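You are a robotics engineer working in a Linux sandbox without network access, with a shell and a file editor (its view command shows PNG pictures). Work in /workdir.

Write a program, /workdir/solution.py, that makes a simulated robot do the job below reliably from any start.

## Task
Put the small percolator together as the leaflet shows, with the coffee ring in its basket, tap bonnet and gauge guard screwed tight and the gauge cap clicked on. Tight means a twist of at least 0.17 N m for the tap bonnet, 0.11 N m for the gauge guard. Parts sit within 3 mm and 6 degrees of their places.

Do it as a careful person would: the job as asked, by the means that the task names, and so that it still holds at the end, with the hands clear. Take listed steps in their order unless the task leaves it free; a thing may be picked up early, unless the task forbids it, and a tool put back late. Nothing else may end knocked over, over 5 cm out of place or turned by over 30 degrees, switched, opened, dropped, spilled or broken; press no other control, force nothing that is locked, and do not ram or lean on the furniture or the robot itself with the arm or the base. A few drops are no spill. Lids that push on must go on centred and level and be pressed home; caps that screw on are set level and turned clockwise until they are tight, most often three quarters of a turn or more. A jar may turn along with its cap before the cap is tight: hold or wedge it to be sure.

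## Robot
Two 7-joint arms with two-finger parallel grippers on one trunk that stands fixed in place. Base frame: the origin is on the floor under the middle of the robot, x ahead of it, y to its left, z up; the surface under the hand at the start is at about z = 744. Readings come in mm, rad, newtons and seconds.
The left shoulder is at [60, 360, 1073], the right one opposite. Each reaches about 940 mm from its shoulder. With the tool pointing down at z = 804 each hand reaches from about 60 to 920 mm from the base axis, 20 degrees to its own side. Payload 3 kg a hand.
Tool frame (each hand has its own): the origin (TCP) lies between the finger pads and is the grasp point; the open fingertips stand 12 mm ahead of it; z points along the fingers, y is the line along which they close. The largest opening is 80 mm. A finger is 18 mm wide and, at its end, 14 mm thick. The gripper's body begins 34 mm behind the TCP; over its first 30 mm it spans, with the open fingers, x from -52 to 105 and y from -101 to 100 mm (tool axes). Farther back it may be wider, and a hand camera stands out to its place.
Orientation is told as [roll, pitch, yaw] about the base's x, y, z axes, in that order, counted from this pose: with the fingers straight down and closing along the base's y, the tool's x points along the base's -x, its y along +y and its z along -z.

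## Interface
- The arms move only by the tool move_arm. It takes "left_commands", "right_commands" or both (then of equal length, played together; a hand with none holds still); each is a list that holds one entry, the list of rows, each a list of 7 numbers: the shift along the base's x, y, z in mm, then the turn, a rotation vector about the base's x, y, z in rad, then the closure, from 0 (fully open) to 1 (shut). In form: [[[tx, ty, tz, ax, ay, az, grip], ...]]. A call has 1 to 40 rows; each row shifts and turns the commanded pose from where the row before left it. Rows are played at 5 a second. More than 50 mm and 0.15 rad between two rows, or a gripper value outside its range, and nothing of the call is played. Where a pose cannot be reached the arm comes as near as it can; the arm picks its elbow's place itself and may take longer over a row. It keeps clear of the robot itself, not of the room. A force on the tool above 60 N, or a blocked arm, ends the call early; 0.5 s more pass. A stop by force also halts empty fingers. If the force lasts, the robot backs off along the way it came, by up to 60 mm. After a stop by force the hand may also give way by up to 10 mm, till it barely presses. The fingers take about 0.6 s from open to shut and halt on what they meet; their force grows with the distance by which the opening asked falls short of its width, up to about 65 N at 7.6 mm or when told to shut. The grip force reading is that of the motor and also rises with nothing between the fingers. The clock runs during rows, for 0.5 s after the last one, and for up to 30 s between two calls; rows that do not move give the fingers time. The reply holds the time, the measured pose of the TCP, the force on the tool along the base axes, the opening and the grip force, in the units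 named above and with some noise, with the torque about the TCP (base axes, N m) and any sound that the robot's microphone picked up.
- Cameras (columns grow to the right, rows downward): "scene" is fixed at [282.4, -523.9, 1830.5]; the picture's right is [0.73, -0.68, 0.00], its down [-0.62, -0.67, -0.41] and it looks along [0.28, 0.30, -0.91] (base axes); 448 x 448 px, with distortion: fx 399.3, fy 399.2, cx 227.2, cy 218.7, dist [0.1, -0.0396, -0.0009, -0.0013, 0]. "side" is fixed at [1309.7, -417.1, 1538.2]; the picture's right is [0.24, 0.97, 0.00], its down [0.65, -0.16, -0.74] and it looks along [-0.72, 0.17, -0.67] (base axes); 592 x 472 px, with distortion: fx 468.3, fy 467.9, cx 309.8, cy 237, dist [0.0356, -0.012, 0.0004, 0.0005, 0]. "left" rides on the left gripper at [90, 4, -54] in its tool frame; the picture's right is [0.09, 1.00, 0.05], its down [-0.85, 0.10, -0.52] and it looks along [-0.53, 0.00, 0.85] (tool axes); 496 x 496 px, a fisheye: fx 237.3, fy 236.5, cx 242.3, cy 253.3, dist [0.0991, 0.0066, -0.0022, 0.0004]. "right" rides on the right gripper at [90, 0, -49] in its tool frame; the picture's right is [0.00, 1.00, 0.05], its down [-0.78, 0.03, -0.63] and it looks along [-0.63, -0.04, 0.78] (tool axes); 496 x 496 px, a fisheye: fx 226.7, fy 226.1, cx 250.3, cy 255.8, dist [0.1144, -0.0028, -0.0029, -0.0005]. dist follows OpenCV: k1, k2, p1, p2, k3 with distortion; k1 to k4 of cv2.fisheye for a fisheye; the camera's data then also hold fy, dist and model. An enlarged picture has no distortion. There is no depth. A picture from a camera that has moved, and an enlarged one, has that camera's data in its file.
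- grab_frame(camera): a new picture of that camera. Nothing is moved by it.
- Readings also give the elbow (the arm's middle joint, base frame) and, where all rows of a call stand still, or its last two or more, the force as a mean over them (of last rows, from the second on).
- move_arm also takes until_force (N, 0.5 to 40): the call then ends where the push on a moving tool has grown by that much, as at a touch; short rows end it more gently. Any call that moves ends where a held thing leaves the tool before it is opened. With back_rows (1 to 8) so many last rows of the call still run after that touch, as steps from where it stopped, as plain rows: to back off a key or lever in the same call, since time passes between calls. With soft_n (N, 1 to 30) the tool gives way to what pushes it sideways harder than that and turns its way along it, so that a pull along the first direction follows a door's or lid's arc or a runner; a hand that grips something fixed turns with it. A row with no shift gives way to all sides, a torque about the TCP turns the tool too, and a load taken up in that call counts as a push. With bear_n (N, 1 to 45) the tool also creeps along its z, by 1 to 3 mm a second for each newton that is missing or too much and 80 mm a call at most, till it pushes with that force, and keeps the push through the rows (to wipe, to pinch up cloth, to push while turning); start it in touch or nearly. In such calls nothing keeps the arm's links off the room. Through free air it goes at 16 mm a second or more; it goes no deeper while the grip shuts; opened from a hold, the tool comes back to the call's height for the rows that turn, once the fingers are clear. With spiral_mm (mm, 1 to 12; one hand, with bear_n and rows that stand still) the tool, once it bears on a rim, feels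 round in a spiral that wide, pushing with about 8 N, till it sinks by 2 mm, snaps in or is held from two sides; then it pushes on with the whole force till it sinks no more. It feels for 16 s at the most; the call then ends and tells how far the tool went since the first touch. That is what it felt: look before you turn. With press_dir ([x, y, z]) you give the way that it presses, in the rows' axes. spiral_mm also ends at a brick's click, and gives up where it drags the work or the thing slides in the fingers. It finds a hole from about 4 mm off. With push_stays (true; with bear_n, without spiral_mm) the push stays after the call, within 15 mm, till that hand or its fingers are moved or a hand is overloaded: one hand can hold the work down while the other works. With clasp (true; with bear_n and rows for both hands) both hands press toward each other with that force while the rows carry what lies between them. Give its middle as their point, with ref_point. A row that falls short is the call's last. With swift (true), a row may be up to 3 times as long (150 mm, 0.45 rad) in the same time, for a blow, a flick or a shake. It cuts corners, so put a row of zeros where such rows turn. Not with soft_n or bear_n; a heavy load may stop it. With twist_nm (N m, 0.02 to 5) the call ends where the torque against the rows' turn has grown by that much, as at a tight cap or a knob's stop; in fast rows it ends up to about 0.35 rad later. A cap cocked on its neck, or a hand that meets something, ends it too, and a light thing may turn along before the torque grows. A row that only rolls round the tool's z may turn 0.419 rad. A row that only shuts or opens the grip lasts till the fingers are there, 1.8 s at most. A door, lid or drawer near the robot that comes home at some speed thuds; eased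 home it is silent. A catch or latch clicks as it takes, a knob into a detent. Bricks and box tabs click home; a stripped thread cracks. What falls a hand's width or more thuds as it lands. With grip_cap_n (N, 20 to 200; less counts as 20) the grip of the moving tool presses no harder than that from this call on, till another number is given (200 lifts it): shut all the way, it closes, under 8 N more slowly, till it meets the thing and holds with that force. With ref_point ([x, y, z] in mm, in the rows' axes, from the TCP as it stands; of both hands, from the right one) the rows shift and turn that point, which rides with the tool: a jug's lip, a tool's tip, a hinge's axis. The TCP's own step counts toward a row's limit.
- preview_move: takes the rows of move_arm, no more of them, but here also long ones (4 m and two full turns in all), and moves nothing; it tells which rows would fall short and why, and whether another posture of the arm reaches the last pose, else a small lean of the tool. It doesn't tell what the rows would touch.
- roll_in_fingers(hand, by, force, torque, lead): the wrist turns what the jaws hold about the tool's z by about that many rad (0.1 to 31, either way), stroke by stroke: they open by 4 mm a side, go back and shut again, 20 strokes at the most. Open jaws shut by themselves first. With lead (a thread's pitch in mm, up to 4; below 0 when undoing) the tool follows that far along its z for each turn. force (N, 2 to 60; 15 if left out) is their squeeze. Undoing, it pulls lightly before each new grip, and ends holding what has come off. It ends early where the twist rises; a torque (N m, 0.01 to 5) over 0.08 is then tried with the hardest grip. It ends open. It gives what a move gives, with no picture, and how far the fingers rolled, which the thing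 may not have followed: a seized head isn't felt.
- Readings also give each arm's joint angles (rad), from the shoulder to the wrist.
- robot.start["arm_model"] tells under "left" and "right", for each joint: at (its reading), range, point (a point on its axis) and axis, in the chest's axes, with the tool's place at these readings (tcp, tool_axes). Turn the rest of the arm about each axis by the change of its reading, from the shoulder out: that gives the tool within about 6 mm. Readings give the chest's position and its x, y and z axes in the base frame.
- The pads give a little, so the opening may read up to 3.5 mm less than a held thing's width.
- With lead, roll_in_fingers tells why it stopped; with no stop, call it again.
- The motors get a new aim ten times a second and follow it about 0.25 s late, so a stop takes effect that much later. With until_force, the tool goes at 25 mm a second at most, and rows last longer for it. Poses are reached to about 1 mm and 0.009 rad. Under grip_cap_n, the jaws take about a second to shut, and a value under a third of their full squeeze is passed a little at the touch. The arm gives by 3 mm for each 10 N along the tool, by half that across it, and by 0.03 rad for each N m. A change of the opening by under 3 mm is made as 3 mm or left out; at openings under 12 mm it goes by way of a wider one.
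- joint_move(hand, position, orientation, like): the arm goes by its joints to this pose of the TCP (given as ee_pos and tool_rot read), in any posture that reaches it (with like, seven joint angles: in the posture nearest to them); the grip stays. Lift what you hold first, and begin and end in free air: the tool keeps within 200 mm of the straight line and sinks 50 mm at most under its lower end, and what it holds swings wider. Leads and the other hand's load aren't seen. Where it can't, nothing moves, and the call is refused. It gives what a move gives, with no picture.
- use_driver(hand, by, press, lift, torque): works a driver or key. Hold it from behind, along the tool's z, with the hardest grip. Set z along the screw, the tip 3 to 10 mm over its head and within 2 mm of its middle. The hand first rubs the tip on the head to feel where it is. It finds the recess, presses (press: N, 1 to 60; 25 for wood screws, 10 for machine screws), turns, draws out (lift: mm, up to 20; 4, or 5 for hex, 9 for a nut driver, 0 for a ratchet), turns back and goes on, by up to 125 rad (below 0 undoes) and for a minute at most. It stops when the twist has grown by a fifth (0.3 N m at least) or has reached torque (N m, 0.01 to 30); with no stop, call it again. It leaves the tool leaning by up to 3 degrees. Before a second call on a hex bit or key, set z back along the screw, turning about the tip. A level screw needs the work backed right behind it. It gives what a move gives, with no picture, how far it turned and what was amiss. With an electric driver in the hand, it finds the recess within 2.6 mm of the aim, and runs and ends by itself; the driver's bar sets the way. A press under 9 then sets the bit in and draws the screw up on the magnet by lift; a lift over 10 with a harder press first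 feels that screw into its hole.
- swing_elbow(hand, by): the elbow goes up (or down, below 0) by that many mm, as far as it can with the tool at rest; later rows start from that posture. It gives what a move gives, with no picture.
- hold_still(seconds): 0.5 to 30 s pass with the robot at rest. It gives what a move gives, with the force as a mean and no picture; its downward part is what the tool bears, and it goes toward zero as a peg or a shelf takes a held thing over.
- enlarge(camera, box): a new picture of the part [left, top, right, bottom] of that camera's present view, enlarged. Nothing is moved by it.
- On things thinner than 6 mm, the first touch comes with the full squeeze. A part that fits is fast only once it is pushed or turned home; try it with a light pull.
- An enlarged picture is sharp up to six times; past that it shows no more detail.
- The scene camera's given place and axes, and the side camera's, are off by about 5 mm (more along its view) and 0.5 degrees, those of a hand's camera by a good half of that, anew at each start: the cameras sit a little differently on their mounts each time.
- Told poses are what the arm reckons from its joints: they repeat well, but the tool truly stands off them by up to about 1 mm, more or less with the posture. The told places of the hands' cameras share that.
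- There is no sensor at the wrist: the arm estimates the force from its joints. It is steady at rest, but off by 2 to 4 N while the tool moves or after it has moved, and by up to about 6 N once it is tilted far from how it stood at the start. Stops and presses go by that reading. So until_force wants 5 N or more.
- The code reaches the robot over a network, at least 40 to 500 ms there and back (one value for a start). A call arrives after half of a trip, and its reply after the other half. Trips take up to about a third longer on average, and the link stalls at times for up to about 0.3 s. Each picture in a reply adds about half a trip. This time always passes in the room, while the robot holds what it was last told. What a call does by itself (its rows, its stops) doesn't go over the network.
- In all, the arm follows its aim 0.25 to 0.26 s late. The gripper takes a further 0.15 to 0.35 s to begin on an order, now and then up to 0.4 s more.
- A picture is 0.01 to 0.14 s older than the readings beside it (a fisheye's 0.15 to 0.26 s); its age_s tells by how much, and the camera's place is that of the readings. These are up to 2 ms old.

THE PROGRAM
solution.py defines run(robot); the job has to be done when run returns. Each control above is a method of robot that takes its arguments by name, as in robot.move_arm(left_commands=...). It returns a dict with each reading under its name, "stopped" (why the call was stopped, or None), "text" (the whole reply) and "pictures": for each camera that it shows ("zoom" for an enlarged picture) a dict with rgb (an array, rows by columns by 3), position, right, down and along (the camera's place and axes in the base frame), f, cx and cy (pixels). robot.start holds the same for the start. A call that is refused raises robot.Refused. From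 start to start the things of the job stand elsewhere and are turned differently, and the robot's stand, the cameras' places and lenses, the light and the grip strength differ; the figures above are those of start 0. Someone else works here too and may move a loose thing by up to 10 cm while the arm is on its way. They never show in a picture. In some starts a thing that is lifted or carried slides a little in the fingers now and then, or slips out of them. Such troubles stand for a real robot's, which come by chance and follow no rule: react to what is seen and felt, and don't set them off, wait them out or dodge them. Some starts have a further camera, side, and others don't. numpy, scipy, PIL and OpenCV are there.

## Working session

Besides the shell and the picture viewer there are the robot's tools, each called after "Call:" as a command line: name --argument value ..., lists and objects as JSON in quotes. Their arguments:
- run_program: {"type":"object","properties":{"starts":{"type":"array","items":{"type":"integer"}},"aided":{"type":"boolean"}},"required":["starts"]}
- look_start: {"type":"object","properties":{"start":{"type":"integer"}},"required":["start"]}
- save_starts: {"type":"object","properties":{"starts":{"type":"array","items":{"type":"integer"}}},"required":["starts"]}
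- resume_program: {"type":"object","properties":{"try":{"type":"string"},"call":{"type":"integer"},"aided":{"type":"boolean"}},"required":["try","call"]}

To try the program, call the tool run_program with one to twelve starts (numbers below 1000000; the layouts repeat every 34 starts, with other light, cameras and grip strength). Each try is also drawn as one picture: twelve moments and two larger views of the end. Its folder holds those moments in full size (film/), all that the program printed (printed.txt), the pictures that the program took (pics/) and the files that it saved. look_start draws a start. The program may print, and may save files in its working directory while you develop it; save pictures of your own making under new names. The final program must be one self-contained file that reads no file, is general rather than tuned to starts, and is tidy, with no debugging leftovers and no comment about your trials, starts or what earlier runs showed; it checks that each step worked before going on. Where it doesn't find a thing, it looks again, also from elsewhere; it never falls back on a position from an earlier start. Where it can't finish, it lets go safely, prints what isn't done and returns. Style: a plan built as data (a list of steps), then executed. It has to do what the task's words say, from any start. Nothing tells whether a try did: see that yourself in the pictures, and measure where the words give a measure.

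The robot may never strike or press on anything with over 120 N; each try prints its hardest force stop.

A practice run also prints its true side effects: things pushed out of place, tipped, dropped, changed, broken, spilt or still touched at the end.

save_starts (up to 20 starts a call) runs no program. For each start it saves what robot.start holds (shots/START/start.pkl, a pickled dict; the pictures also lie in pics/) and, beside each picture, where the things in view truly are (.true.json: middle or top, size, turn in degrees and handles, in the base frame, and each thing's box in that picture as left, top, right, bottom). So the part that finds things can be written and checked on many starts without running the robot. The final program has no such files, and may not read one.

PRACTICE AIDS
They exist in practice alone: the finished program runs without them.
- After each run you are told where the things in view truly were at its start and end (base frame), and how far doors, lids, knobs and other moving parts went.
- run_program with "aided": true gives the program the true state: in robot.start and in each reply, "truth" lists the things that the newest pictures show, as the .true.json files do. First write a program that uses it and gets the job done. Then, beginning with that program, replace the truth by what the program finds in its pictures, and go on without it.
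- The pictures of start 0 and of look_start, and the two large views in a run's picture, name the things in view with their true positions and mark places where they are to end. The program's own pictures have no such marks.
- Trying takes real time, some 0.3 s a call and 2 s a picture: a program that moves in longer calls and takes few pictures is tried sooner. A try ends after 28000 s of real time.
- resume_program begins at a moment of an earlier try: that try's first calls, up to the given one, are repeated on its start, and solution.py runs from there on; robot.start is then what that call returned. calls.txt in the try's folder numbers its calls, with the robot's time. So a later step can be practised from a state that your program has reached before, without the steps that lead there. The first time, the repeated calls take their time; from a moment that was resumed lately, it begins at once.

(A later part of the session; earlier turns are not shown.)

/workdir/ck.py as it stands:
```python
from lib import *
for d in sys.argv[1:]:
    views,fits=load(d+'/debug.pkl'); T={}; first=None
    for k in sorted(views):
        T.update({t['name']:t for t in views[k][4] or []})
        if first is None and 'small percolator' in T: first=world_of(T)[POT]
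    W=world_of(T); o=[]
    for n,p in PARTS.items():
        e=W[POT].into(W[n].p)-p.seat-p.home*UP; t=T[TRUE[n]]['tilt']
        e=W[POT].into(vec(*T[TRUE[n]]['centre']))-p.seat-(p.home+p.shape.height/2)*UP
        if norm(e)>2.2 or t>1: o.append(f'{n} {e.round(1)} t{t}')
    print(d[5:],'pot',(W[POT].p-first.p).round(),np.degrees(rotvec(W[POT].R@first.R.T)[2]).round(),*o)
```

```bash
cd /workdir && cat sm.sh lg.sh && sh sm.sh runs/040_start* | cut -c1-220 | head -120; python3 ck.py runs/040_start*
```

```text
for d in "$@"; do echo "== $d"; grep "STEP\|TROUBLE\|BLOCK\|NOT\|FIND\|heard\|twisted\|limit\|Traceback" $d/log.txt | sed 's/  */ /g; s/STEP fit //; s/STEP //' | cut -c1-120 | awk '{$2=""; printf "%s |", $0} END {print ""}'; done
# usage: lg.sh run from to [grep -v pattern]
awk -v a=$2 -v b=$3 '$1>=a && $1<=b' runs/$1/log.txt | grep -v "${4:-XXXX}" | sed 's/  */ /g; s/the force on the tool changed.*/touch/; s/\[ /[/g; s/ \]/]/g' | cut -c1-150
== runs/040_start18
0  survey |57  FIND tap spring [663.3 239.34 747.09] 300 |78  FIND gauge cap [ 589.46 -399.38 747.09] 300 |81  pump stem |103  stem spring |127  basket |150  coffee ring |200  spreader plate |231  lid |261  seat cup |286
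== runs/040_start19
0  survey |34  pump stem |57  stem spring |83  basket |109  coffee ring |151  spreader plate |176  lid |203  seat cup |227  twisted [ 582.69 -145.79 838.58] to 73.45 F [-1.4 0.7 5. ] gap 4.0 |231  plumb seat cup |233  ta
== runs/040_start22
0  survey |36  pump stem |60  stem spring |107  basket |153  coffee ring |194  spreader plate |218  lid |247  seat cup |280  twisted [689.78 -97.27 847.52] to 73.18 F [0.6 1.2 7.1] gap 4.2 |284  plumb seat cup |286  tap 
== runs/040_start23
0  survey |47  FIND bonnet [666.41 -37.27 747.75] 300 |52  pump stem |74  stem spring |100  basket |125  coffee ring |168  spreader plate |192  lid |219  seat cup |245  twisted [ 543.15 -277.74 852.07] to 72.46 F [-0.1 -
== runs/040_start24
0  survey |50  FIND seat cup [578.97 312.05 748.48] 300 |56  pump stem |78  stem spring |101  basket |127  coffee ring |165  spreader plate |191  lid |221  seat cup |249  twisted [622.97 80. 853.57] to 72.47 F [-1.8 -1.5
== runs/040_start26
0  survey |46  pump stem |70  stem spring |97  basket |121  coffee ring |159  spreader plate |188  lid |215  seat cup |240  twisted [ 589.17 -172.98 851.16] to 76.78 F [-0.5 0.2 12.6] gap 4.1 |246  NOT SEATED |257  twist
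== runs/040_start30
0  survey |38  pump stem |61  stem spring |86  basket |109  coffee ring |147  spreader plate |171  lid |199  seat cup |224  twisted [ 607.18 -265.37 840.39] to 70.46 F [0.2 1.7 4.1] gap 5.6 |228  plumb seat cup |254  twi
== runs/040_start32
0  survey |32  pump stem |55  stem spring |79  basket |102  coffee ring |152  spreader plate |180  lid |215  seat cup |250  twisted [431.89 -81.53 854.49] to 72.67 F [0.6 1.6 7.3] gap 3.9 |254  plumb seat cup |258  tap s
== runs/040_start33
0  survey |39  pump stem |63  stem spring |89  basket |114  coffee ring |154  spreader plate |177  lid |204  seat cup |235  twisted [ 599.5 -148.08 836.43] to 72.32 F [-0.5 0.3 2.2] gap 4.1 |239  plumb seat cup |242  tap
== runs/040_start61
0  survey |29  pump stem |54  stem spring |79  basket |103  coffee ring |142  spreader plate |168  lid |198  seat cup |227  twisted [ 693.15 -209.77 842.07] to 72.63 F [1.7 0.6 3.6] gap 4.5 |231  plumb seat cup |234  tap
== runs/040_start62
0  survey |45  FIND bonnet [520.62 208.01 735.74] 300 |53  pump stem |76  stem spring |102  basket |129  coffee ring |177  spreader plate |205  lid |236  seat cup |266  twisted [548.23 -18.62 841.24] to 74.09 F [0.6 1.3 
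== runs/040_start63
0  survey |48  FIND bonnet [700.38 -57.8 744.54] 300 |67  pump stem |90  stem spring |149  basket |172  coffee ring |212  NOT SEATED |
040_start18 pot [-4.  8.  0.] -5.0 coffee ring [ 3.4 -4.3  0.8] t0
040_start19 pot [-5.  2.  0.] -6.0 coffee ring [ 3.9 -4.7 -0.2] t0 seat cup [-0.2  0.3  0.1] t2 tap spring [0.7 0.8 0.1] t2
040_start22 pot [7. 3. 0.] -3.0 tap spring [ 8.2 12.5  0.1] t0 sight tube [ 3.  -0.2 -0.8] t0 gauge cap [ 2.  -0.6 -1.9] t0
040_start23 pot [-5.  1.  0.] -3.0 lid [ 1.9 -1.4  0.2] t0 sight tube [2.5 1.3 0.2] t0
040_start24 pot [-15.  -5.   0.] -11.0 lid [ 2.5 -0.6 -0.7] t0 sight tube [ 2.2  0.2 -0.8] t0 gauge cap [ 1.3 -0.3 -1.9] t0
040_start26 pot [-11.   3.   0.] 2.0 seat cup [-0.5 -0.   0.1] t3 tap spring [0.2 0.6 0.1] t3 gauge guard [ 2.1 -0.4 -0.8] t0 sight tube [ 2.1 -0.4 -0.8] t0 gauge cap [ 2.1 -0.4 -1.9] t0
040_start30 pot [1. 0. 0.] -2.0 seat cup [0.6 0.6 1.1] t2 tap spring [0.6 0.6 1.1] t2
040_start32 pot [-1. -2.  0.] 1.0
040_start33 pot [  3. -34.   0.] -20.0 lid [ 2.5 -0.6  0.2] t0
040_start61 pot [-5.  1.  0.] -3.0 gauge cap [ 1.4  0.4 -1.9] t0
040_start62 pot [ 4. -2.  0.] 8.0 coffee ring [ 2.6 -0.7  0.9] t0 tap spring [  8.8 -20.8   0.1] t1 gauge guard [ 2.3 -0.4  0.2] t0 sight tube [ 2.8 -1.3  0.2] t0 gauge cap [ 2.3 -0.4 -1.9] t0
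040_start63 pot [0. 0. 0.] 0.0 stem spring [ 2.3 -1.5  0.1] t0 basket [ 2.3 -1.5 -0.5] t0 coffee ring [ 7.8 -4.7  0.8] t0 spreader plate [ 129.4 -251.6 -187.6] t0 lid [ -52.5  317.  -213.8] t0 seat cup [  10.8 -389.4  -69.9] t0 tap spring [  58.1 -319.8  -85.9] t0 bonnet [  54.9 -384.2  -96.4] t103 gauge guard [-149.4   80.9  -78.8] t0 sight tube [-49.6 127.8 -86.8] t0 gauge cap [   8.   368.4 -196.9] t0
```

```bash
cd /workdir && cat dev/c_parts.py dev/c_things.py dev/d_hand.py
```

```text
@dataclass(frozen=True)
class Part:
    """How a part is handled. Heights are those of its foot over the pot's foot."""
    name: str
    tray: int            # the tray at which it is sought first
    width: float         # its width between the fingers
    bite: float          # how far over its foot the fingertips hold it
    seat: np.ndarray     # its axis in the pot's frame
    onto: str            # the thing on which it is centred
    entry: float         # where it meets that thing
    inside: float        # once it is this low, it has found its way in
    home: float          # where it ends
    drop: float = 2.0    # how far over its home it may be let go where the hand has no room
    thread: float = 0.0  # how far it sinks as it is screwed on
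    push: bool = False   # it has to be pressed home
    click: bool = False  # and clicks then
    soft: bool = False   # it is of rubber: the fingers press it flat, and it slides home when twisted
    tippy: bool = False  # it lies on its side as readily as it stands
    aside: float = 0.0   # how far off its axis it is held
    slack: float = 2.8   # how far off its place it can lie when it is in
    flats: int = 0       # how many flats its wall has
    play: float = 16.0   # by how much the fingers open wider to take it

    @property
    def shape(self):
        return SHAPES[self.name]

    @property
    def rest(self):
        return self.home + self.thread


PARTS = {part.name: part for part in (
    Part("pump stem", 0, 10, 135, AXIS, POT, 72, 64.5, 62, drop=10),
    Part("stem spring", 0, 17.7, 3, AXIS, "pump stem", 211.7, 200, 133, drop=62, play=11),
    Part("basket", 0, 18, 36, AXIS, "pump stem", 211.7, 185, 149.5, drop=30),
    Part("coffee ring", 1, 34.5, 3.6, AXIS, "basket", 211.7, 216, 151, drop=66, aside=31.7, slack=7.5, flats=12, play=13),
    Part("spreader plate", 0, 27, 6, AXIS, "basket", 211.7, 195, 192),
    Part("lid", 1, 32.6, 31, AXIS, POT, 223.2, 222.2, 217.5, push=True),
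    Part("seat cup", 0, 8, 28, TAP, POT, 97.4, 95, 74, push=True, soft=True),
    Part("tap spring", 0, 14.8, 2.5, TAP, "seat cup", 111.8, 107, 90, drop=13, play=11),
    Part("bonnet", 0, 34.5, 11, TAP, POT, 111.8, 95.3, 89, thread=4.4, tippy=True),
    Part("gauge guard", 1, 21.7, 105, GAUGE, POT, 88.3, 87.9, 82.5, thread=4.5),
    Part("sight tube", 1, 13, 118, GAUGE, "gauge guard", 207.1, 110, 90.5, drop=12),
    Part("gauge cap", 1, 29.5, 7, GAUGE, "gauge guard", 217.1, 210.5, 201, push=True, click=True))}


def pipe(toward, height, radius, length):
    """A pipe that leaves the pot's wall."""
    axes = turn(heading(toward) * UP) @ turn(vec(0, pi / 2, 0))
    return Lathe([(0, 0), (radius, 0), (radius, length), (0, length)], Pose(84 * unit(toward) + height * UP, axes))


def circle(radius, height):
    return spun(vec(radius, height), np.arange(8) * pi / 4)


def spring(radius, height, wire, colour):
    coil = Coil(radius, height, wire)
    return Shape(coil, spots=[(colour, coil.core[48::3])], lying=FLAT, spins=6)


def holder(x, y, inner, top):
    return Blank([(inner, TRAY_FLOOR), (inner + 3.2, TRAY_FLOOR), (inner + 3.2, top), (inner, top)], Pose(vec(x, y, 0)))


def tray(*holders):
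    pieces = [Block((-135, -135, 0), (135, 135, TRAY_FLOOR - 0.1))]
    for side in np.arange(4) * pi / 2:
        pieces += [Lines([((139, -122, 10), (139, 122, 10))], 5, upright(AXIS, side)),
                   Fence([((x, -140, 12), (x, 140, 12)) for x in (136.5, 138, 139.5)], 2, upright(AXIS, side)),
                   Block((136, -127, 0), (138.5, 127, 9.9), upright(AXIS, side)),
                   Block((184, -12, 0), (190, 12, 9.9), upright(AXIS, side + pi / 4))]
    square = circle(1, 0) @ turn(pi / 8 * UP) / cos(pi / 8)
    return Shape(*pieces, *holders, spots=[("blue", 126 * square + TRAY_FLOOR * UP), ("warm", 156 * square)],
                 yaws=span(-0.78, 0.78, 0.07), rough=0.6)


def leaflet():
    sheet = Pose(vec(0, 0, 1.5), turn(vec(0, rad(29), 0)))
    margins = [("grey", sheet.out(lattice([-1], [y], span(20, 280, 40)))) for y in (-190, 190)]
    return Shape(Block((-1, -210, 0), (1, 210, 297), sheet, "yz"), Block((4, -205, 10), (12, 205, 303), sheet),
                 spots=margins + [("warm", lattice([-25], span(-190, 190, 50), [0]))],
                 yaws=span(-0.8, 0.8, 0.06), rough=1.5)


TRAY_FLOOR, RIM = 4.0, 225.0
AXIS, TAP, GAUGE = vec(0, 0, 0), vec(130.7, 0, 0), 119 * level(rad(50))
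STANDING, FLAT = [(0, 0)], [(90, 0)]
POT, TRAYS = "percolator", ("basket tray", "lid tray")
BODY = [(0, 5), (86.2, 5), (86.2, 55.6), (85.2, 55.7), (85.2, 223), (83, 223.2), (83, 58), (26, 58), (26, 72),
        (22.7, 72), (19.7, 65.5), (19.7, 61), (0, 61)]
FITTINGS = [
    Block((-25, 86, 188), (25, 112, 195), sharp="xy"), Block((-25, -112, 188), (25, -86, 195), sharp="xy"),
    Lathe([(0, 45.5), (5.7, 45.5), (7.4, 67.5), (12.8, 67.5), (12.8, 73.5), (0, 73.5)], Pose(TAP)),
    Lathe([(9.4, 73.5), (12.8, 73.5), (12.8, 97.4), (10.7, 97.4), (9.4, 96.1)], Pose(TAP)),
    Lathe([(0, 62.8), (11.8, 62.8), (11.8, 81), (7.45, 81), (7.45, 88.3), (0, 88.3)], Pose(GAUGE)),
    pipe(TAP, 78, 6.9, 37), pipe(GAUGE, 69.5, 5.3, 28)]
POT_BODY, POT_FITTINGS = Shape(Lathe(BODY), rough=0.6), Shape(Blank(BODY), *FITTINGS)
SHAPES = {
    POT: Shape(Lathe(BODY), *FITTINGS, rough=0.3),
    "basket tray": tray(holder(90, -85, 20.4, 10.3), holder(-50, 100, 10.2, 10)),
    "lid tray": tray(holder(99.5, 99.5, 12.1, 24), holder(29.5, 99.5, 7.6, 24)),
    "leaflet": leaflet(),
    "pump stem": Shape(
        Lathe([(0, 0), (19.4, 0), (19.4, 1.3), (5, 7), (5, 68.6), (9, 68.6), (9, 71), (5, 71), (5, 148.3),
               (3.6, 149.7), (0, 149.7)]), lying=[(95, 0)]),
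    "stem spring": spring(7.93, 15.8, 0.9, "grey"),
    "basket": Shape(
        Lathe([(5.4, 0), (66, 0), (66, 41.7), (63.2, 41.7), (63.2, 1.5), (9, 1.5), (9, 47.9), (5.4, 47.9)]), rough=0.3),
    "coffee ring": Shape(
        Lathe([(20, 2), (26, 0), (41, 0), (47, 2.5), (52.4, 8.5), (47.5, 15.3), (41, 18.3), (26, 18.3),
               (20.2, 16.2), (17, 13), (15.3, 9)]), rough=0.4),
    "spreader plate": Shape(
        Lathe([(9.8, 0), (68.2, 0), (68.2, 1.3), (13.5, 1.3), (13.5, 15.3), (9.8, 15.3)]), rough=0.3),
    "lid": Shape(
        Lathe([(0, 0), (81, 0), (81, 7.5), (87.8, 7.5), (87.8, 10.1), (8.5, 25), (8.5, 32.2), (16.3, 32.2),
               (16.3, 44), (14, 46.5), (0, 46.5)]), rough=0.3),
    "seat cup": Shape(
        Lathe([(0, 0), (6, 0), (9, 3.7), (9, 15.8), (4, 15.8), (4, 36.8), (3.2, 37.8), (0, 37.8)]),
        spots=[("red", circle(7, 12))], lying=FLAT),
    "tap spring": spring(6.62, 13.8, 0.8, "gold"),
    "bonnet": Shape(
        Lathe([(0, 21), (13.5, 21), (13.5, 0), (17.6, 0), (17.6, 9), (17, 9), (17, 24.7), (13, 28.8), (0, 28.8)]),
        Block((-9.5, -3.7, 28.8), (9.5, 3.7, 54.8), sharp="xyz"),
        spots=[("red", circle(2, 47)), ("black", circle(13, 13))], lying=[(92, 0), (103, 90)], spins=5),
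    "gauge guard": Shape(
        Lathe([(7.8, 0), (10.85, 0), (10.85, 124.6), (8.7, 124.6), (7.8, 123.6)]),
        spots=[("black", circle(8, 113))], lying=FLAT),
    "sight tube": Shape(
        Lathe([(0, 0), (6.5, 0), (6.5, 125.3), (5.7, 126.6), (0, 126.6)]), spots=[("grey", circle(3, 123))], lying=FLAT),
    "gauge cap": Shape(
        Lathe([(0, 18), (11, 18), (11, 0), (14.85, 0), (14.85, 8.1), (14.75, 8.1), (14.75, 19.7), (12, 23.8), (0, 23.8)]),
        spots=[("grey", circle(7, 22))], lying=FLAT),
}


@lru_cache
def hand_shape(gap):
    """The hand at this opening, with the edges of its fingers that its own camera sees."""
    a, z, t, g = 8.85, -5.0, 9.5, 3.8
    ends = np.array([
        ((a, 0, z), (a, t, z)), ((a, t, z), (a, t, 8)), ((a, 0, z), (a, 0, g - 2.2)), ((a, 14.4, z), (a, 14.4, 8)),
        ((a, 0, g - 2.2), (a, 1.6, g)), ((a, 1.6, g), (a, 0, g + 2.2)), ((a, 0, z), (2.2, 0, z)),
        ((2.2, 0, z), (0, 1.6, z)), ((0, 1.6, z), (-2.2, 0, z)), ((-2.2, 0, z), (-a, 0, z)),
        ((-a, 0, z), (-a, 8.4, z)), ((-a, 8.4, z), (a, 8.4, z)), ((8.55, 1, 10.4), (8.55, t, 10.4)),
        ((9.86, 25.7, -21), (9.86, 25.7, -31)), ((8.74, 15.26, z), (9.86, 25.7, -21)),
        ((-a, 8.4, z), (-10.36, 18.1, -24))]) + vec(0, gap / 2, 0)
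    pieces = [Block((-30, -110, -100), (22, 110, -33)), Lines(np.r_[ends, ends * (1, -1, 1)], 1.0)]
    for at in (ORIGIN, upright((0, 0, 0), pi)):
        pieces += [Block((-8.3, gap / 2 + 1.7, -4.9), (8.3, gap / 2 + 14.2, 10.2), at),
                   Block((-8.3, -4, 0), (8.3, 2.5, 38), at @ Pose(vec(0, gap / 2 + 12, -6), turn(vec(-2.62, 0, 0))))]
    return Shape(*pieces)


def find_mount(views, tool, gap):
    """How a hand's camera truly sits, from enlarged views of its open fingers."""
    shape, camera = Shape(hand_shape(gap).pieces[1], rough=0.12), views[0].camera
    shifts = lattice(*[span(-9, 9, 0.9)] * 3)
    guesses = scan(shape, shifts, [tool], views, 0.5, 3)
    fit = best_of(Fitting(shape, guess, views, [4] * 3 + [0.014] * 3).solve(1.0) for guess in guesses)
    return camera.inverse() @ tool @ fit.pose.inverse() @ camera, fit.match
```

```bash
cd /workdir && sh lg.sh 040_start18 150 200 "refine\|suspect\|examine\|travel"; echo; sh lg.sh 040_start19 109 151 "refine\|suspect\|examine\|travel"; echo; sh lg.sh 040_start63 172 213 "refine\|suspect\|examine\|travel"; grep -h FACING runs/040*/log.txt runs/035*/log.txt | cut -c1-120
```

```text
 150 176 pot percolator m 0.55 s 0.78 d [0.3 -0.1 0.1] lean 0.0 err [-0.8 0.5 -0.1] #88
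 150 176 inspect basket m 0.64 s 0.90 d [0.3 0.1 0.4] lean 0.0 err [-0.1 0.1 0.2] #89
 150 176 off [-0.09 -0.29 0.39] 0.04
 150 176 TRUE [0.7 -0.34 149.5] tilt 0 yaw 103.0 pot [638.15 -108.76 747.] -143.0
 150 176 STEP fit coffee ring
 150 176 plan right direct [-25. 0. 22.] [15. 0. 22.] 10.02
 158 192 plan right direct [-25. 0. 22.] [15. 0. 22.] 6.58
 160 197 at coffee ring m 0.60 s 1.00 d [0.1 0. -0.1] lean 0.0 err [-0.7 -0.4 0.2] #93
 174 214 FACING 0.71 [34.8, 35.2, 34.8, 33.9]
 175 216 shut gap 34.1 miss [-0.43 -0.39 -0.]
 176 216 held coffee ring m 0.50 s 0.91 d [-0.4 0.7 0.2] lean 0.3 err [-0.6 -0.4 -0.] #94
 185 227 held coffee ring m 0.45 s 0.91 d [-0.2 0. 0.3] lean 0.4 err [-0.2 -0.2 0.] #95
 187 227 pot percolator m 0.71 s 0.26 d [-1.5 0.5 0.5] lean 0.0 err [-2. 1.3 0.3] #96
 191 232 held coffee ring m 0.46 s 0.92 d [-2.3 -0.2 0.1] lean 1.0 err [-3.3 -0.1 0.4] #97
 191 232 pot percolator m 0.59 s 0.26 d [1.1 -0.3 -0.2] lean 0.0 err [0.1 1.8 0.1] #98
 191 232 onto basket m 0.57 s 0.72 d [-0.7 -0.5 -0.9] lean 0.1 err [-0.6 0.5 -0.4] #99
 192 236 lowered to 209.32 floor 208.38 off [0.28 0.15] F [0.3 -0.8 2.3]
 193 236 held coffee ring m 0.53 s 0.91 d [1.8 0.3 0.1] lean 0.7 err [-1.4 0. -0.2] #100
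 193 236 TRUE [1.09 -3.14 209.] tilt 0 yaw -14.0 pot [638.15 -108.76 747.] -143.0
 197 240 pot percolator m 0.55 s 0.55 d [-0.2 -0.7 -0.4] lean 0.0 err [-0.1 1.1 -0.3] #101
 197 240 inspect coffee ring m 0.62 s 0.74 d [2.2 5.6 -0.2] lean 0.7 err [0.7 -0.2 -1.5] #102
 197 240 off [3.21 -5.13 -0.23] 0.7
 197 240 TRUE [4.89 -4.75 152.] tilt 0 yaw -11.0 pot [638.15 -108.76 747.] -143.0
 200 241 pot percolator m 0.53 s 0.56 d [0.1 -0.3 -0.4] lean 0.0 err [-0. 0.8 -0.6] #103
 200 241 inspect coffee ring m 0.57 s 0.90 d [1.9 5.6 -0.1] lean 0.6 err [0.7 -0.4 -1.7] #104
 200 241 off [3.36 -4.94 -0.07] 0.61
 200 241 TRUE [4.89 -4.75 152.] tilt 0 yaw -11.0 pot [638.15 -108.76 747.] -143.0
 200 241 STEP fit spreader plate
 200 241 plan left direct [-30. 0. 0.] [-30. 0. -0.] 4.52

 109 181 pot percolator m 0.61 s 0.68 d [0.1 0.2 2.4] lean 0.0 err [-0.9 -0.4 -0.2] #62
 109 181 inspect basket m 0.63 s 0.78 d [0.7 0.2 -1.2] lean 0.1 err [0.4 -1.1 -0.3] #63
 109 181 off [-0.57 -0.42 -1.18] 0.1
 109 181 TRUE [1. -0.92 148.5] tilt 0 yaw -135.0 pot [704.61 -192.21 733.] -111.0
 109 181 STEP fit coffee ring
 109 181 plan right direct [15. 0. 22.] [15. 0. 22.] 9.39
 116 189 plan right direct [15. 0. 22.] [15. 0. 22.] 6.26
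 118 193 at coffee ring m 0.59 s 1.00 d [0.2 -0. -0.3] lean 0.0 err [0.9 -0. -1.] #69
 132 209 FACING 3.11 [35.0, 35.3, 35.3, 34.4]
 133 210 shut gap 34.1 miss [-0.04 -0.19 -0.]
 134 210 held coffee ring m 0.54 s 0.91 d [-0.9 0.6 -0.] lean 0.4 err [-0.3 0.1 -1.2] #70
 138 218 held coffee ring m 0.34 s 0.91 d [-0.4 -0. 0.3] lean 0.5 err [0.1 -1. -0.6] #71
 140 218 pot percolator m 0.74 s 0.27 d [0. 0.5 -1.] lean 0.0 err [-0.8 0.9 -1.1] #72
 142 221 held coffee ring m 0.33 s 0.92 d [-0.2 0.2 -0.3] lean 0.1 err [-0.9 -0.6 -0.6] #73
 142 221 pot percolator m 0.60 s 0.26 d [1.5 -0.4 -0.6] lean 0.0 err [0.7 0.4 -1.7] #74
 142 221 onto basket m 0.56 s 0.74 d [-1.3 0.1 1.] lean 0.1 err [0.1 -1. -0.9] #75
 143 225 lowered to 208.72 floor 208.0 off [0.6 0.53] F [-2.4 -0.2 0.3]
 144 225 held coffee ring m 0.56 s 0.92 d [0.5 -0.1 0.5] lean 0.7 err [-0.2 0.3 -0.9] #76
 144 225 TRUE [-0.87 -1.63 208.] tilt 0 yaw -12.0 pot [704.61 -192.21 733.] -111.0
 148 228 pot percolator m 0.53 s 0.70 d [-0.8 -0.4 0.4] lean 0.0 err [-0.1 0. -1.3] #77
 148 228 inspect coffee ring m 0.67 s 0.64 d [-1.2 7.5 -0.1] lean 0.5 err [0.3 0.3 -2.4] #78
 148 228 off [3.77 -6.59 -0.15] 0.49
 148 228 TRUE [4.09 -6.16 152.] tilt 0 yaw -17.0 pot [704.61 -192.21 733.] -111.0
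 151 230 pot percolator m 0.55 s 0.70 d [0.1 0.4 -0.] lean 0.0 err [0. 0.4 -1.3] #79
 151 230 inspect coffee ring m 0.65 s 0.78 d [-1.3 7.1 -0.3] lean 0.5 err [0.1 0.3 -2.6] #80
 151 230 off [3.74 -6.22 -0.26] 0.51
 151 230 TRUE [4.09 -6.16 152.] tilt 0 yaw -17.0 pot [704.61 -192.21 733.] -111.0
 151 230 STEP fit spreader plate
 151 230 plan right direct [30. 0. 0.] [30. 0. -0.] 3.74

 172 310 pot percolator m 0.52 s 0.78 d [0.2 -0.1 1.3] lean 0.0 err [-0.9 0.9 -0.2] #107
 172 310 inspect basket m 0.60 s 0.90 d [0.1 0.3 -0.3] lean 0.0 err [-0.4 0.6 0.4] #108
 172 310 off [0.01 -0.26 -0.34] 0.04
 172 310 TRUE [0.64 0.02 148.5] tilt 0 yaw 72.0 pot [663.61 -366.21 744.] -111.0
 172 310 STEP fit coffee ring
 172 310 plan right direct [15. 0. 22.] [15. -0. 22.] 9.57
 178 318 plan right direct [15. 0. 22.] [15. 0. 22.] 6.44
 180 323 at coffee ring m 0.65 s 1.00 d [0. 0. -0.] lean 0.0 err [0.5 -0.4 -0.1] #112
 194 342 FACING 1.49 [35.1, 34.4, 35.3, 35.7]
 195 344 shut gap 34.0 miss [-0.19 0.44 0.]
 196 344 held coffee ring m 0.54 s 0.91 d [0.6 0.9 -0.1] lean 0.1 err [0.3 0.6 -0.1] #113
 199 351 held coffee ring m 0.43 s 0.88 d [4.5 -1.5 1.6] lean 4.8 err [4.5 -1.8 1.4] #114
 201 351 pot percolator m 0.74 s 0.28 d [0.8 -0.9 -0.4] lean 0.0 err [-0. -0. -0.6] #115
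 203 355 held coffee ring m 0.40 s 0.87 d [-1.5 -0.5 0.] lean 0.9 err [3.6 -1.4 1.2] #116
 203 355 pot percolator m 0.59 s 0.28 d [-0.1 0.6 -0.] lean 0.0 err [-0.1 0.5 -0.7] #117
 203 355 onto basket m 0.63 s 0.73 d [-1.1 -0.2 0.3] lean 0.2 err [-0.4 0.4 0.3] #118
 204 359 lowered to 207.85 floor 208.0 off [0.34 -0.28] F [-0.4 0.1 1.4]
 205 359 held coffee ring m 0.52 s 0.91 d [-3.2 2. -1.4] lean 3.9 err [-0.5 0.1 -0.3] #119
 205 359 TRUE [4.16 -0.77 206.] tilt 4 yaw -134.0 pot [663.61 -366.21 744.] -111.0
 209 362 pot percolator m 0.57 s 0.59 d [-0.8 -0.4 0.4] lean 0.0 err [-0.9 0.1 -0.2] #120
 209 362 inspect coffee ring m 0.58 s 0.65 d [-4. 6.8 -0.3] lean 0.4 err [0.7 -0.2 -1.5] #121
 209 362 off [6.22 -4.94 -0.25] 0.39
 209 362 TRUE [7.82 -4.72 152.] tilt 0 yaw -133.0 pot [663.61 -366.21 744.] -111.0
 212 365 pot percolator m 0.57 s 0.64 d [-0.1 0.1 -0.2] lean 0.0 err [-1. 0.3 -0.4] #122
 212 365 inspect coffee ring m 0.56 s 0.72 d [-4.3 6.6 -0.2] lean 0.3 err [0.4 -0.3 -1.6] #123
 212 365 off [6.36 -4.64 -0.22] 0.3
 212 365 TRUE [7.82 -4.72 152.] tilt 0 yaw -133.0 pot [663.61 -366.21 744.] -111.0
 212 365 NOT SEATED
 213 371 END
 174  214   FACING 0.71 [34.8, 35.2, 34.8, 33.9]
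 132  209   FACING 3.11 [35.0, 35.3, 35.3, 34.4]
 178  320   FACING -0.19 [33.8, 34.4, 35.2, 35.2]
 153  236   FACING -0.63 [36.0, 35.3, 34.9, 35.8]
 150  210   FACING -1.65 [36.3, 35.5, 34.7, 35.9]
 144  202   FACING -1.47 [35.0, 35.7, 35.4, 34.3]
 132  219   FACING 0.55 [35.2, 35.2, 34.4, 34.4]
 132  176   FACING -0.29 [35.6, 34.4, 35.3, 35.8]
 139  187   FACING 1.28 [35.7, 35.7, 34.7, 35.7]
 126  194   FACING 3.91 [35.3, 33.6, 34.2, 35.3]
 161  284   FACING 0.69 [35.0, 34.2, 35.0, 35.5]
 194  342   FACING 1.49 [35.1, 34.4, 35.3, 35.7]
 188  326   FACING -1.16 [35.6, 34.7, 35.6, 36.1]
 250  384   FACING -1.03 [34.7, 35.6, 35.6, 34.7]
 131  180   FACING -2.47 [35.2, 34.3, 35.4, 35.4]
 150  212   FACING -0.43 [34.7, 35.2, 35.5, 34.2]
 148  277   FACING -0.6 [34.8, 34.5, 35.7, 35.4]
 172  211   FACING -0.79 [35.7, 35.4, 34.2, 35.4]
 150  227   FACING 2.1 [35.1, 35.3, 34.4, 34.0]
 160  252   FACING -1.57 [34.8, 34.8, 35.4, 35.4]
```

```bash
cd /workdir && cat dev/h_planner.py dev/f_arm.py
```

```text
# ---------------------------------------------------------------- choosing hands and stances

@dataclass(frozen=True)
class Move:
    hand: "Hand"
    take: Stance
    put: Stance
    held: Pose    # the part in the tool's frame
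    direct: bool  # to the part's seat, and not to a spot from which it is taken anew

    @cached_property
    def cost(self):
        detour = min(3, self.hand.offset(self.take) / 8) + norm(self.take.p - self.hand.aim.p) / 800
        return self.take.cost + self.put.cost + 0.15 * abs(self.take.yaw - self.put.yaw) + detour

    @property
    def end(self):
        return self.put.pose @ self.held


class Planner:
    def __init__(self, hands, scene):
        self.hands, self.scene, self.failed = hands, scene, []

    def wary(self, stance, cost=0.0):
        """The stance with this cost added, and more for each time that a like one has failed."""
        alike = sum(norm((stance.p - other.p)[:2]) < 90 and norm(wrap(stance.angles - other.angles)) < 0.45 for other in self.failed)
        return replace(stance, cost=stance.cost + cost + 3 * alike)

    def room(self, part):
        """The relief without the part and what lies within it on its seat."""
        within = [name for name in self.scene.seated if PARTS[name].seat is part.seat
                  and (part.seat is not AXIS or name == part.onto) and not part.aside]
        return self.scene.relief(part.name, *within)

    def grips(self, hand, part, pose, relief, angles, rise, offset=0.0):
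        """The stances in which the part lies between the pads, `offset` off their middle."""
        R, (yaw, _, tilt) = attitude(angles), angles.T
        height = part.bite + 8.5 * np.cos(tilt) + 8.85 * np.abs(np.sin(tilt))
        if fallen(pose):
            height[:] = min(part.bite + 8, part.shape.height - 3)
        p = pose.p + height[:, None] * pose.axis + part.aside * R[..., 1] - PAD * R[..., 2] + offset * level(yaw)
        fingers = finger_points(part.width, part.width + part.play)
        return rate(hand.chain, relief, p, angles, fingers, rise, self.scene.table + CLEAR)

    def takes(self, hand, part, pose, relief, rolls):
        """The stances in which the part can be taken.

        A ring needs room to turn and falls straightest from slanting fingers; a spring needs enough of it between the pads."""
        if fallen(pose):
            return map(self.wary, self.grips(hand, part, pose, relief, lattice(heading(pose.axis) + vec(0, pi), rolls, TILTS), 8))
        if part.flats:
            angles = lattice(FINE_YAWS, [0], TILTS[np.abs(TILTS) < rad(40)])
            takes = self.grips(hand, part, pose, relief, angles, 1, -1.8 * np.sign(angles[:, 2:]))
            return [self.wary(take, np.interp(abs(take.tilt), (0.14, 0.26, 0.38), (12, 7, 0))) for take in takes
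                    if sum(other.tilt == take.tilt and abs(other.yaw - take.yaw) < 0.3 for other in takes) == 7]
        angles = lattice(FINE_YAWS if any(rolls) else YAWS, rolls, TILTS)
        if part.shape.size > 15:
            return map(self.wary, self.grips(hand, part, pose, relief, angles, 3))
        takes, axis = [], pose.out(along(AXIS, part.shape.height * UP, 0.1))
        for offset in (0, -4, 4):
            for take in self.grips(hand, part, pose, relief, angles, 9, offset):
                hold = part.shape.height * np.mean(np.abs(take.pose.into(axis) - PAD * UP).max(1) < 8.5)
                takes += [self.wary(take, abs(offset) / 2 + np.interp(hold, (2.8, 4.5, 6.5, 8), (16, 4, 0.7, 0)))] * bool(hold > 2.8)
        return takes

    def puts(self, hand, part, held, relief, spare=0.0):
        """The stances in which the held part is on its seat, or so near over it that it can be let go."""
        roll, tilt = righting(held)
        if not -rad(80) < tilt < rad(55):
            return []
        angles = lattice(YAWS, [roll], [tilt])
        p = self.scene.seat(part, part.rest).p - apply(attitude(angles), held.p)
        top = p[:, 2] + (RIM if part.seat is AXIS else part.entry) + 25 - part.rest
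        puts = rate(hand.chain, relief, p, angles, finger_points(part.width, part.width + RELEASE), part.drop * (1 - spare), top)
        return [self.wary(put, 7 * self.blind(hand, part, held, put, relief)) for put in puts]

    def blind(self, hand, part, held, put, relief):
        """Whether the pot hides a seat beside it from the hand's camera."""
        mouth, sight = self.scene.seat(part, part.entry).p, put.pose.R @ (hand.bracket.p - held.p)
        return part.seat is not AXIS and relief.lack(along(mouth + 0.4 * sight, mouth + sight, 6), 14, 0) > 0

    def leeway(self, hand):
        """How far to either side the hand can turn the part that it holds on its seat."""
        turns = {round(wrap(put.yaw - hand.stance.yaw) / YAWS[1])
                 for put in self.puts(hand, hand.part, hand.held, self.room(hand.part))}
        return YAWS[1] * next((vec(low, low + 2) for low in (-1, 0, -2) if {low, low + 1, low + 2} <= turns), vec(-0.4, 0.4))

    def rests(self, hand, part, held, relief, spots):
        """The stances in which the held part stands on one of the spots, or else lies on it, or else touches it."""
        roll, tilt = righting(held)
        for lean in [0] + [sign * rad(lean) for lean, _ in part.shape.lying[:1] for sign in (1, -1)] + [-tilt]:
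            angles = np.tile(lattice(YAWS, [roll], [wrap(tilt + lean)]), (len(spots), 1))
            R = attitude(angles)
            p = np.repeat(spots, len(YAWS), 0) - apply(R, held.out(part.shape.middle)) * (1, 1, 0)
            p -= (held.out(part.shape.cloud) @ R[0, 2]).min() * UP
            fingers = finger_points(part.width, part.width + part.play)
            stances = rate(hand.chain, relief, p, angles, fingers, 12 if lean == -tilt else 3, p[:, 2] + 80)
            if stances:
                return stances
        return []

    def fits(self, hand, stance):
        """Whether the hand, with what it holds, can take this stance."""
        load = load_of(hand.part, hand.held)
        return bool(rate(hand.chain, self.scene.relief(), stance.p[None], stance.angles[None], load, 0, stance.p[2]))

    def options(self, part, pose, direct, rolls=(0.0,)):
        """Moves that take the part from this pose: the best for each way to end, best first."""
        relief, room, moves, tries = self.scene.relief(part.name), self.room(part), [], {}
        spots = None if direct else self.scene.free_spots(part)
        for hand in self.hands:
            groups = {}
            for take in self.takes(hand, part, pose, room if self.scene.at_seat(part, pose) else relief, rolls):
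                held = take.pose.inverse() @ pose
                groups.setdefault((*np.rint(20 * held.axis), *np.rint(held.p / 3)), []).append((take, held))
            for group in groups.values():
                held = group[0][1]
                puts = self.puts(hand, part, held, room, 0.07) if direct else self.rests(hand, part, held, relief, spots)
                moves += [Move(hand, take, put, held, direct) for take, held in group[:5] for put in puts]
        for move in sorted(moves, key=lambda move: move.cost):
            end = move.end
            kind = (*np.rint(end.out(part.shape.middle)[:2] / 50), *np.rint(1.2 * end.axis), direct and move.take.tilt)
            if tries.setdefault(kind, 0) < 6:
                over = move.put.shifted((self.scene.seat(part, part.entry + HOVER).p[2] - end.p[2] if direct else 30) * UP)
                way = route(move.hand.chain, relief, move.take.shifted(30 * UP), over, load_of(part, move.held))
                tries[kind] += 6 if way else 1
                yield from [move] if way else []

    def move(self, part):
        """The best move to the part's seat, or to a spot from which that is much easier."""
        pose = self.scene.poses[part.name]
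        for rolls in ([0], [-7, 7], [-14, -10, 10, 14], [-22, -18, 18, 22]):
            rolls = np.radians(rolls)
            plans = [(move.cost, move) for move in islice(self.options(part, pose, True), int(rolls[0] == 0))]
            if not plans or plans[0][0] > 15:
                plans += [(move.cost + onward.cost + 4, move)
                          for move in islice(self.options(part, pose, False, rolls), 20 if fallen(pose) else 6)
                          for onward in islice(self.options(part, move.end, True), 1)]
            if plans:
                return min(plans, key=lambda plan: plan[0])[1]
        return None

    def sweep(self, part):
        """The hand, its first stance and the angle for the longest stroke that screws the part on."""
        pose, room, step, sweeps = self.scene.seat(part, part.home), self.room(part), FINE_YAWS[1], []
        for hand in self.hands:
            for tilt in TILTS[np.abs(TILTS) < rad(31)]:
                run = []
                stances = self.grips(hand, part, pose, room, lattice(FINE_YAWS, [0], [tilt]), 0.5)
                for stance in sorted(stances, key=lambda stance: stance.yaw):
                    run = (run[-24:] if run and stance.yaw - run[-1].yaw < 1.5 * step else []) + [stance]
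                    worth = len(run) - 1.5 * np.mean([one.cost for one in run]) - norm(hand.aim.p - stance.p) / 150
                    sweeps += [(worth, hand, stance, stance.yaw - run[0].yaw)] if len(run) > 3 else []
        if not sweeps:
            raise Trouble(f"no hand has room to turn the {part.name}")
        return max(sweeps, key=lambda sweep: sweep[0])[1:]

    def lookout(self, point, height, tried=()):
        """A hand and a stance at this height from which it sees the point, away from the eyes tried."""
        relief, choices = self.scene.relief(), []
        grid = lattice(YAWS, [0], np.radians([0, -15]), np.radians([0, 15, 28, 40]))
        angles, slant = grid[:, :3], UP - np.tan(grid[:, 3:]) * level(grid[:, 0])
        for hand in (hand for hand in self.hands if not hand.part):
            bracket = attitude(angles) @ hand.bracket.p
            p = point + (self.scene.table + height + bracket[:, 2:] - point[2]) * slant - bracket
            for stance in rate(hand.chain, relief, p, angles, finger_points(0, WIDEST), 0, p[:, 2]):
                eye = stance.pose.out(hand.bracket.p)
                cost = (stance.cost + 2.5 * norm((eye - point)[:2]) / (eye - point)[2] + norm(stance.p - hand.aim.p) / 300
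                        + 0.5 * abs(stance.yaw - hand.chain.unwrap(hand.aim.p, hand.stance.yaw))
                        + 6 * sum(max(0, 1 - norm((eye - other)[:2]) / 220) for other in tried))
                choices.append((cost, hand, stance))
        if not choices:
            raise Trouble("no hand can look there")
        return min(choices, key=lambda choice: choice[0])[1:]


# ---------------------------------------------------------------- the hands

LIGHT_GRIP, GRIP, FIRM_GRIP, TOUCH = 20, 25, 55, 6.5  # N
GIVE = 0.58  # the arm gives by so many mm for each N


class Arm:
    def __init__(self, robot, side):
        self.robot, self.side, self.reply = robot, side, robot.start
        self.chain, self.aim, self.settled = Chain(robot.start, side), self.pose, True
        self.closure, self.clicked = 1 - min(self.gap, WIDEST) / WIDEST, False

    def reading(self, name):
        return np.array(self.reply[f"{self.side}_{name}"], float)

    @property
    def pose(self):
        axes = Rotation.from_euler("xyz", self.reading("tool_rot")).as_matrix() @ TOOL_DOWN
        return Pose(self.reading("ee_pos"), axes)

    @property
    def stance(self):
        return stance_of(self.aim)

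    @property
    def joints(self):
        return self.reading("joint angles")[None]

    @property
    def gap(self):
        return float(self.reading("finger_gap"))

    def offset(self, stance):
        """How far the hand is from being right over or under this stance, turns counted in."""
        return norm((stance.p - self.aim.p)[:2]) + 100 * norm((stance.pose.R - self.aim.R).ravel())

    def ask(self, control, **arguments):
        try:
            reply = getattr(self.robot, control)(**arguments)
        except self.robot.Refused as refusal:
            raise Trouble(f"{control} was refused: {refusal}") from None
        self.clicked |= bool(re.search("heard:.*(snap|click)", reply["text"]))
        return reply

    def act(self, control, **arguments):
        self.reply, self.settled = self.ask(control, **arguments), False
        D.acted(self, control, arguments)  #D

    def play(self, poses, **options):
        """Goes through the poses, a row each; tells why it stopped early, or None."""
        for first in range(0, len(poses), 40):
            chunk = poses[first:first + 40]
            rows = [[*map(float, b.p - a.p), *map(float, rotvec(b.R @ a.R.T)), self.closure]
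                    for a, b in zip([self.aim] + chunk, chunk)]
            self.act("move_arm", **{f"{self.side}_commands": [rows]}, **options)
            now, moved = self.pose, norm(chunk[-1].p - self.aim.p) > 5
            miss, free = norm(now.p - chunk[-1].p), moved and norm(self.reading("ft_force")) < TOUCH
            # Rows add up, so the aim is drawn to where the hand comes to rest in free air.
            self.aim = now if self.reply["stopped"] or miss > 15 else between(chunk[-1], now, free * np.clip(miss / 4, 0.35, 1))
            if self.reply["stopped"]:
                return self.reply["stopped"]
        return None

    def go(self, goal, step=35, **options):
        return self.play(line(self.aim, goal, step), **options)

    def shift(self, shift, step=35, **options):
        return self.go(self.aim.shifted(shift), step, **options)

    def follow(self, stances):
        """Travels along a route, and raises the elbow whenever it has sunk aside."""
        poses = [self.aim]
        for stance in stances:
            poses += line(poses[-1], stance.pose, 42)
        poses = poses[1:]
        while poses:
            if len(poses) > 4 and abs(self.joints[0, 2]) > 0.3:
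                self.act("swing_elbow", hand=self.side, by=150)
            q, count = self.joints, 0
            while count < len(poses) and (count < 4 or abs(q[0, 2]) < 0.55):
                q, _ = self.chain.solve(poses[count].p[None], poses[count].R[None], q, 3)
                count += 1
            stop = self.play(poses[:count])
            if stop or norm(self.pose.p - poses[count - 1].p) > 10:
                raise Trouble(f"the {self.side} arm was held up on its way ({stop})")
            poses = poses[count:]

    def bear(self, force):
        """Presses straight down with this force."""
        self.play([self.aim] * 9, bear_n=min(force, 45), press_dir=[0, 0, -1], grip_cap_n=max(GRIP, 1.4 * force))
        if not self.reply["stopped"]:
            self.aim = self.aim.shifted((self.pose.p[2] - GIVE * self.reading("ft_force")[2] - self.aim.p[2]) * UP)
            if force > 45:
                self.shift(GIVE * (45 - force) * UP, 1)

    def open(self, gap):
        self.closure = 1 - min(gap, WIDEST) / WIDEST
        self.play([self.aim])

    def shut(self, force, then=()):
        self.closure = 1.0
        self.play([self.aim, *then], grip_cap_n=force)


class Hand(Arm):
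    """An arm with its camera, and the part that it holds with that part's pose in the tool's frame."""

    def __init__(self, robot, side):
        super().__init__(robot, side)
        self.lens = View(robot.start["pictures"][side])
        self.bracket, self.mount = self.pose.inverse() @ self.lens.camera, ORIGIN
        self.part = self.held = self.first_view = None

    def shoot(self, control, name, **arguments):
        if not self.settled:
            time.sleep(0.25)  # a picture is that much older than its readings
            self.settled = True
        view = View(self.ask(control, camera=self.side, **arguments)["pictures"][name], self.mount)
        view.tool = view.camera @ (self.bracket @ self.mount).inverse()
        view.covers = [(hand_shape(round(self.gap)), view.tool)]
        D.shot(self, view)  #D
        return view

    def frame(self):
        return self.shoot("grab_frame", self.side)

    def zoom(self, points, margin=8):
        """An enlarged view of these points and so many mm around them."""
        points = (self.pose @ self.bracket @ self.mount).into(points)
        pixels = self.lens.project(self.lens.camera.out(points))
        margin *= self.lens.focal[0] / norm(points.mean(0))
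        middle = (pixels.min(0) + pixels.max(0)) / 2
        half = np.maximum(pixels.max(0) - middle + margin, 30)
        low, high = (middle - half).clip(10, self.lens.size - 70), (middle + half).clip(70, self.lens.size - 10)
        return self.shoot("enlarge", "zoom", box=[int(edge) for edge in (*low, *high)])

    def calibrate(self):
        if self.gap < WIDEST - 1:
            self.open(WIDEST)
        corners = vec(*[(x, y, z) for x in (-12, 14) for y, z in ((36, 16), (58, 16), (40, -34), (72, -34))])
        views = [self.zoom(self.pose.out(corners * (1, sign, 1)), 0) for sign in (1, -1)]
        for view in views:
            view.covers = []
        mount, match = find_mount(views, views[0].tool, round(self.gap))
        D.log("mount", self.side, match, mount.p, np.degrees(rotvec(mount.R)))  #D
        if match > SEEN:
            self.mount = self.mount @ mount
        return match > SEEN

    def past_part(self, view):
        """The view with the held part blocking it."""
        view = copy(view)
        view.covers = view.covers + [(self.part.shape, view.tool @ self.held)]
        return view

    def refit(self, things, slide, view=None):
        """Finds anew how the held part lies in the fingers; it may have slid by so much along its axis."""
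        part = self.part
        if not max(EMPTY, part.width - 7) < self.gap < part.width + 3:
            raise Trouble(f"the {part.name} is not between the fingers")
        view = view or self.zoom((self.pose @ self.held).out(part.shape.cloud))
        tool, pose, spin = view.tool, view.tool @ self.held, 0.1 * (part.shape.spins > 1)
        about = pose @ upright(pose.into(tool.p)[2] * UP, heading(tool.R[:, 1] @ pose.R) - pi / 2)
        shape = part.shape
        if part.soft:
            pose, shapes = Pose(pose.p, about.R), [shape.squeezed(share) for share in span(0.48, 0.88, 0.04)]
            shape = max(shapes, key=lambda one: Fitting(one, pose, [view], (0.4, 0.6, 0.3, 0.01, 0.01, 0), things, about).solve(1).match)
        fit = Fitting(shape, pose, [view], (1.2, 0.6, slide, 0.012, 0.03, spin), things, about).solve(3)
        if fit.sight < 0.3:
            return
        if fit.match < SURE:
            slid = best_of(Fitting(shape, pose, [view], (5, 1.5, 6, 0.08, 0.25, 4 * spin), things, about).solve(reach)
                           for reach in (6, 0.5 * shape.size))
            fit = slid if slid.match > fit.match + 0.04 else fit
        D.fit("held", part.name, fit, pose, tool)  #D
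        if fit.match < FAINT:
            raise Trouble(f"the {part.name} is not seen in the fingers")
        self.held = tool.inverse() @ fit.pose
```

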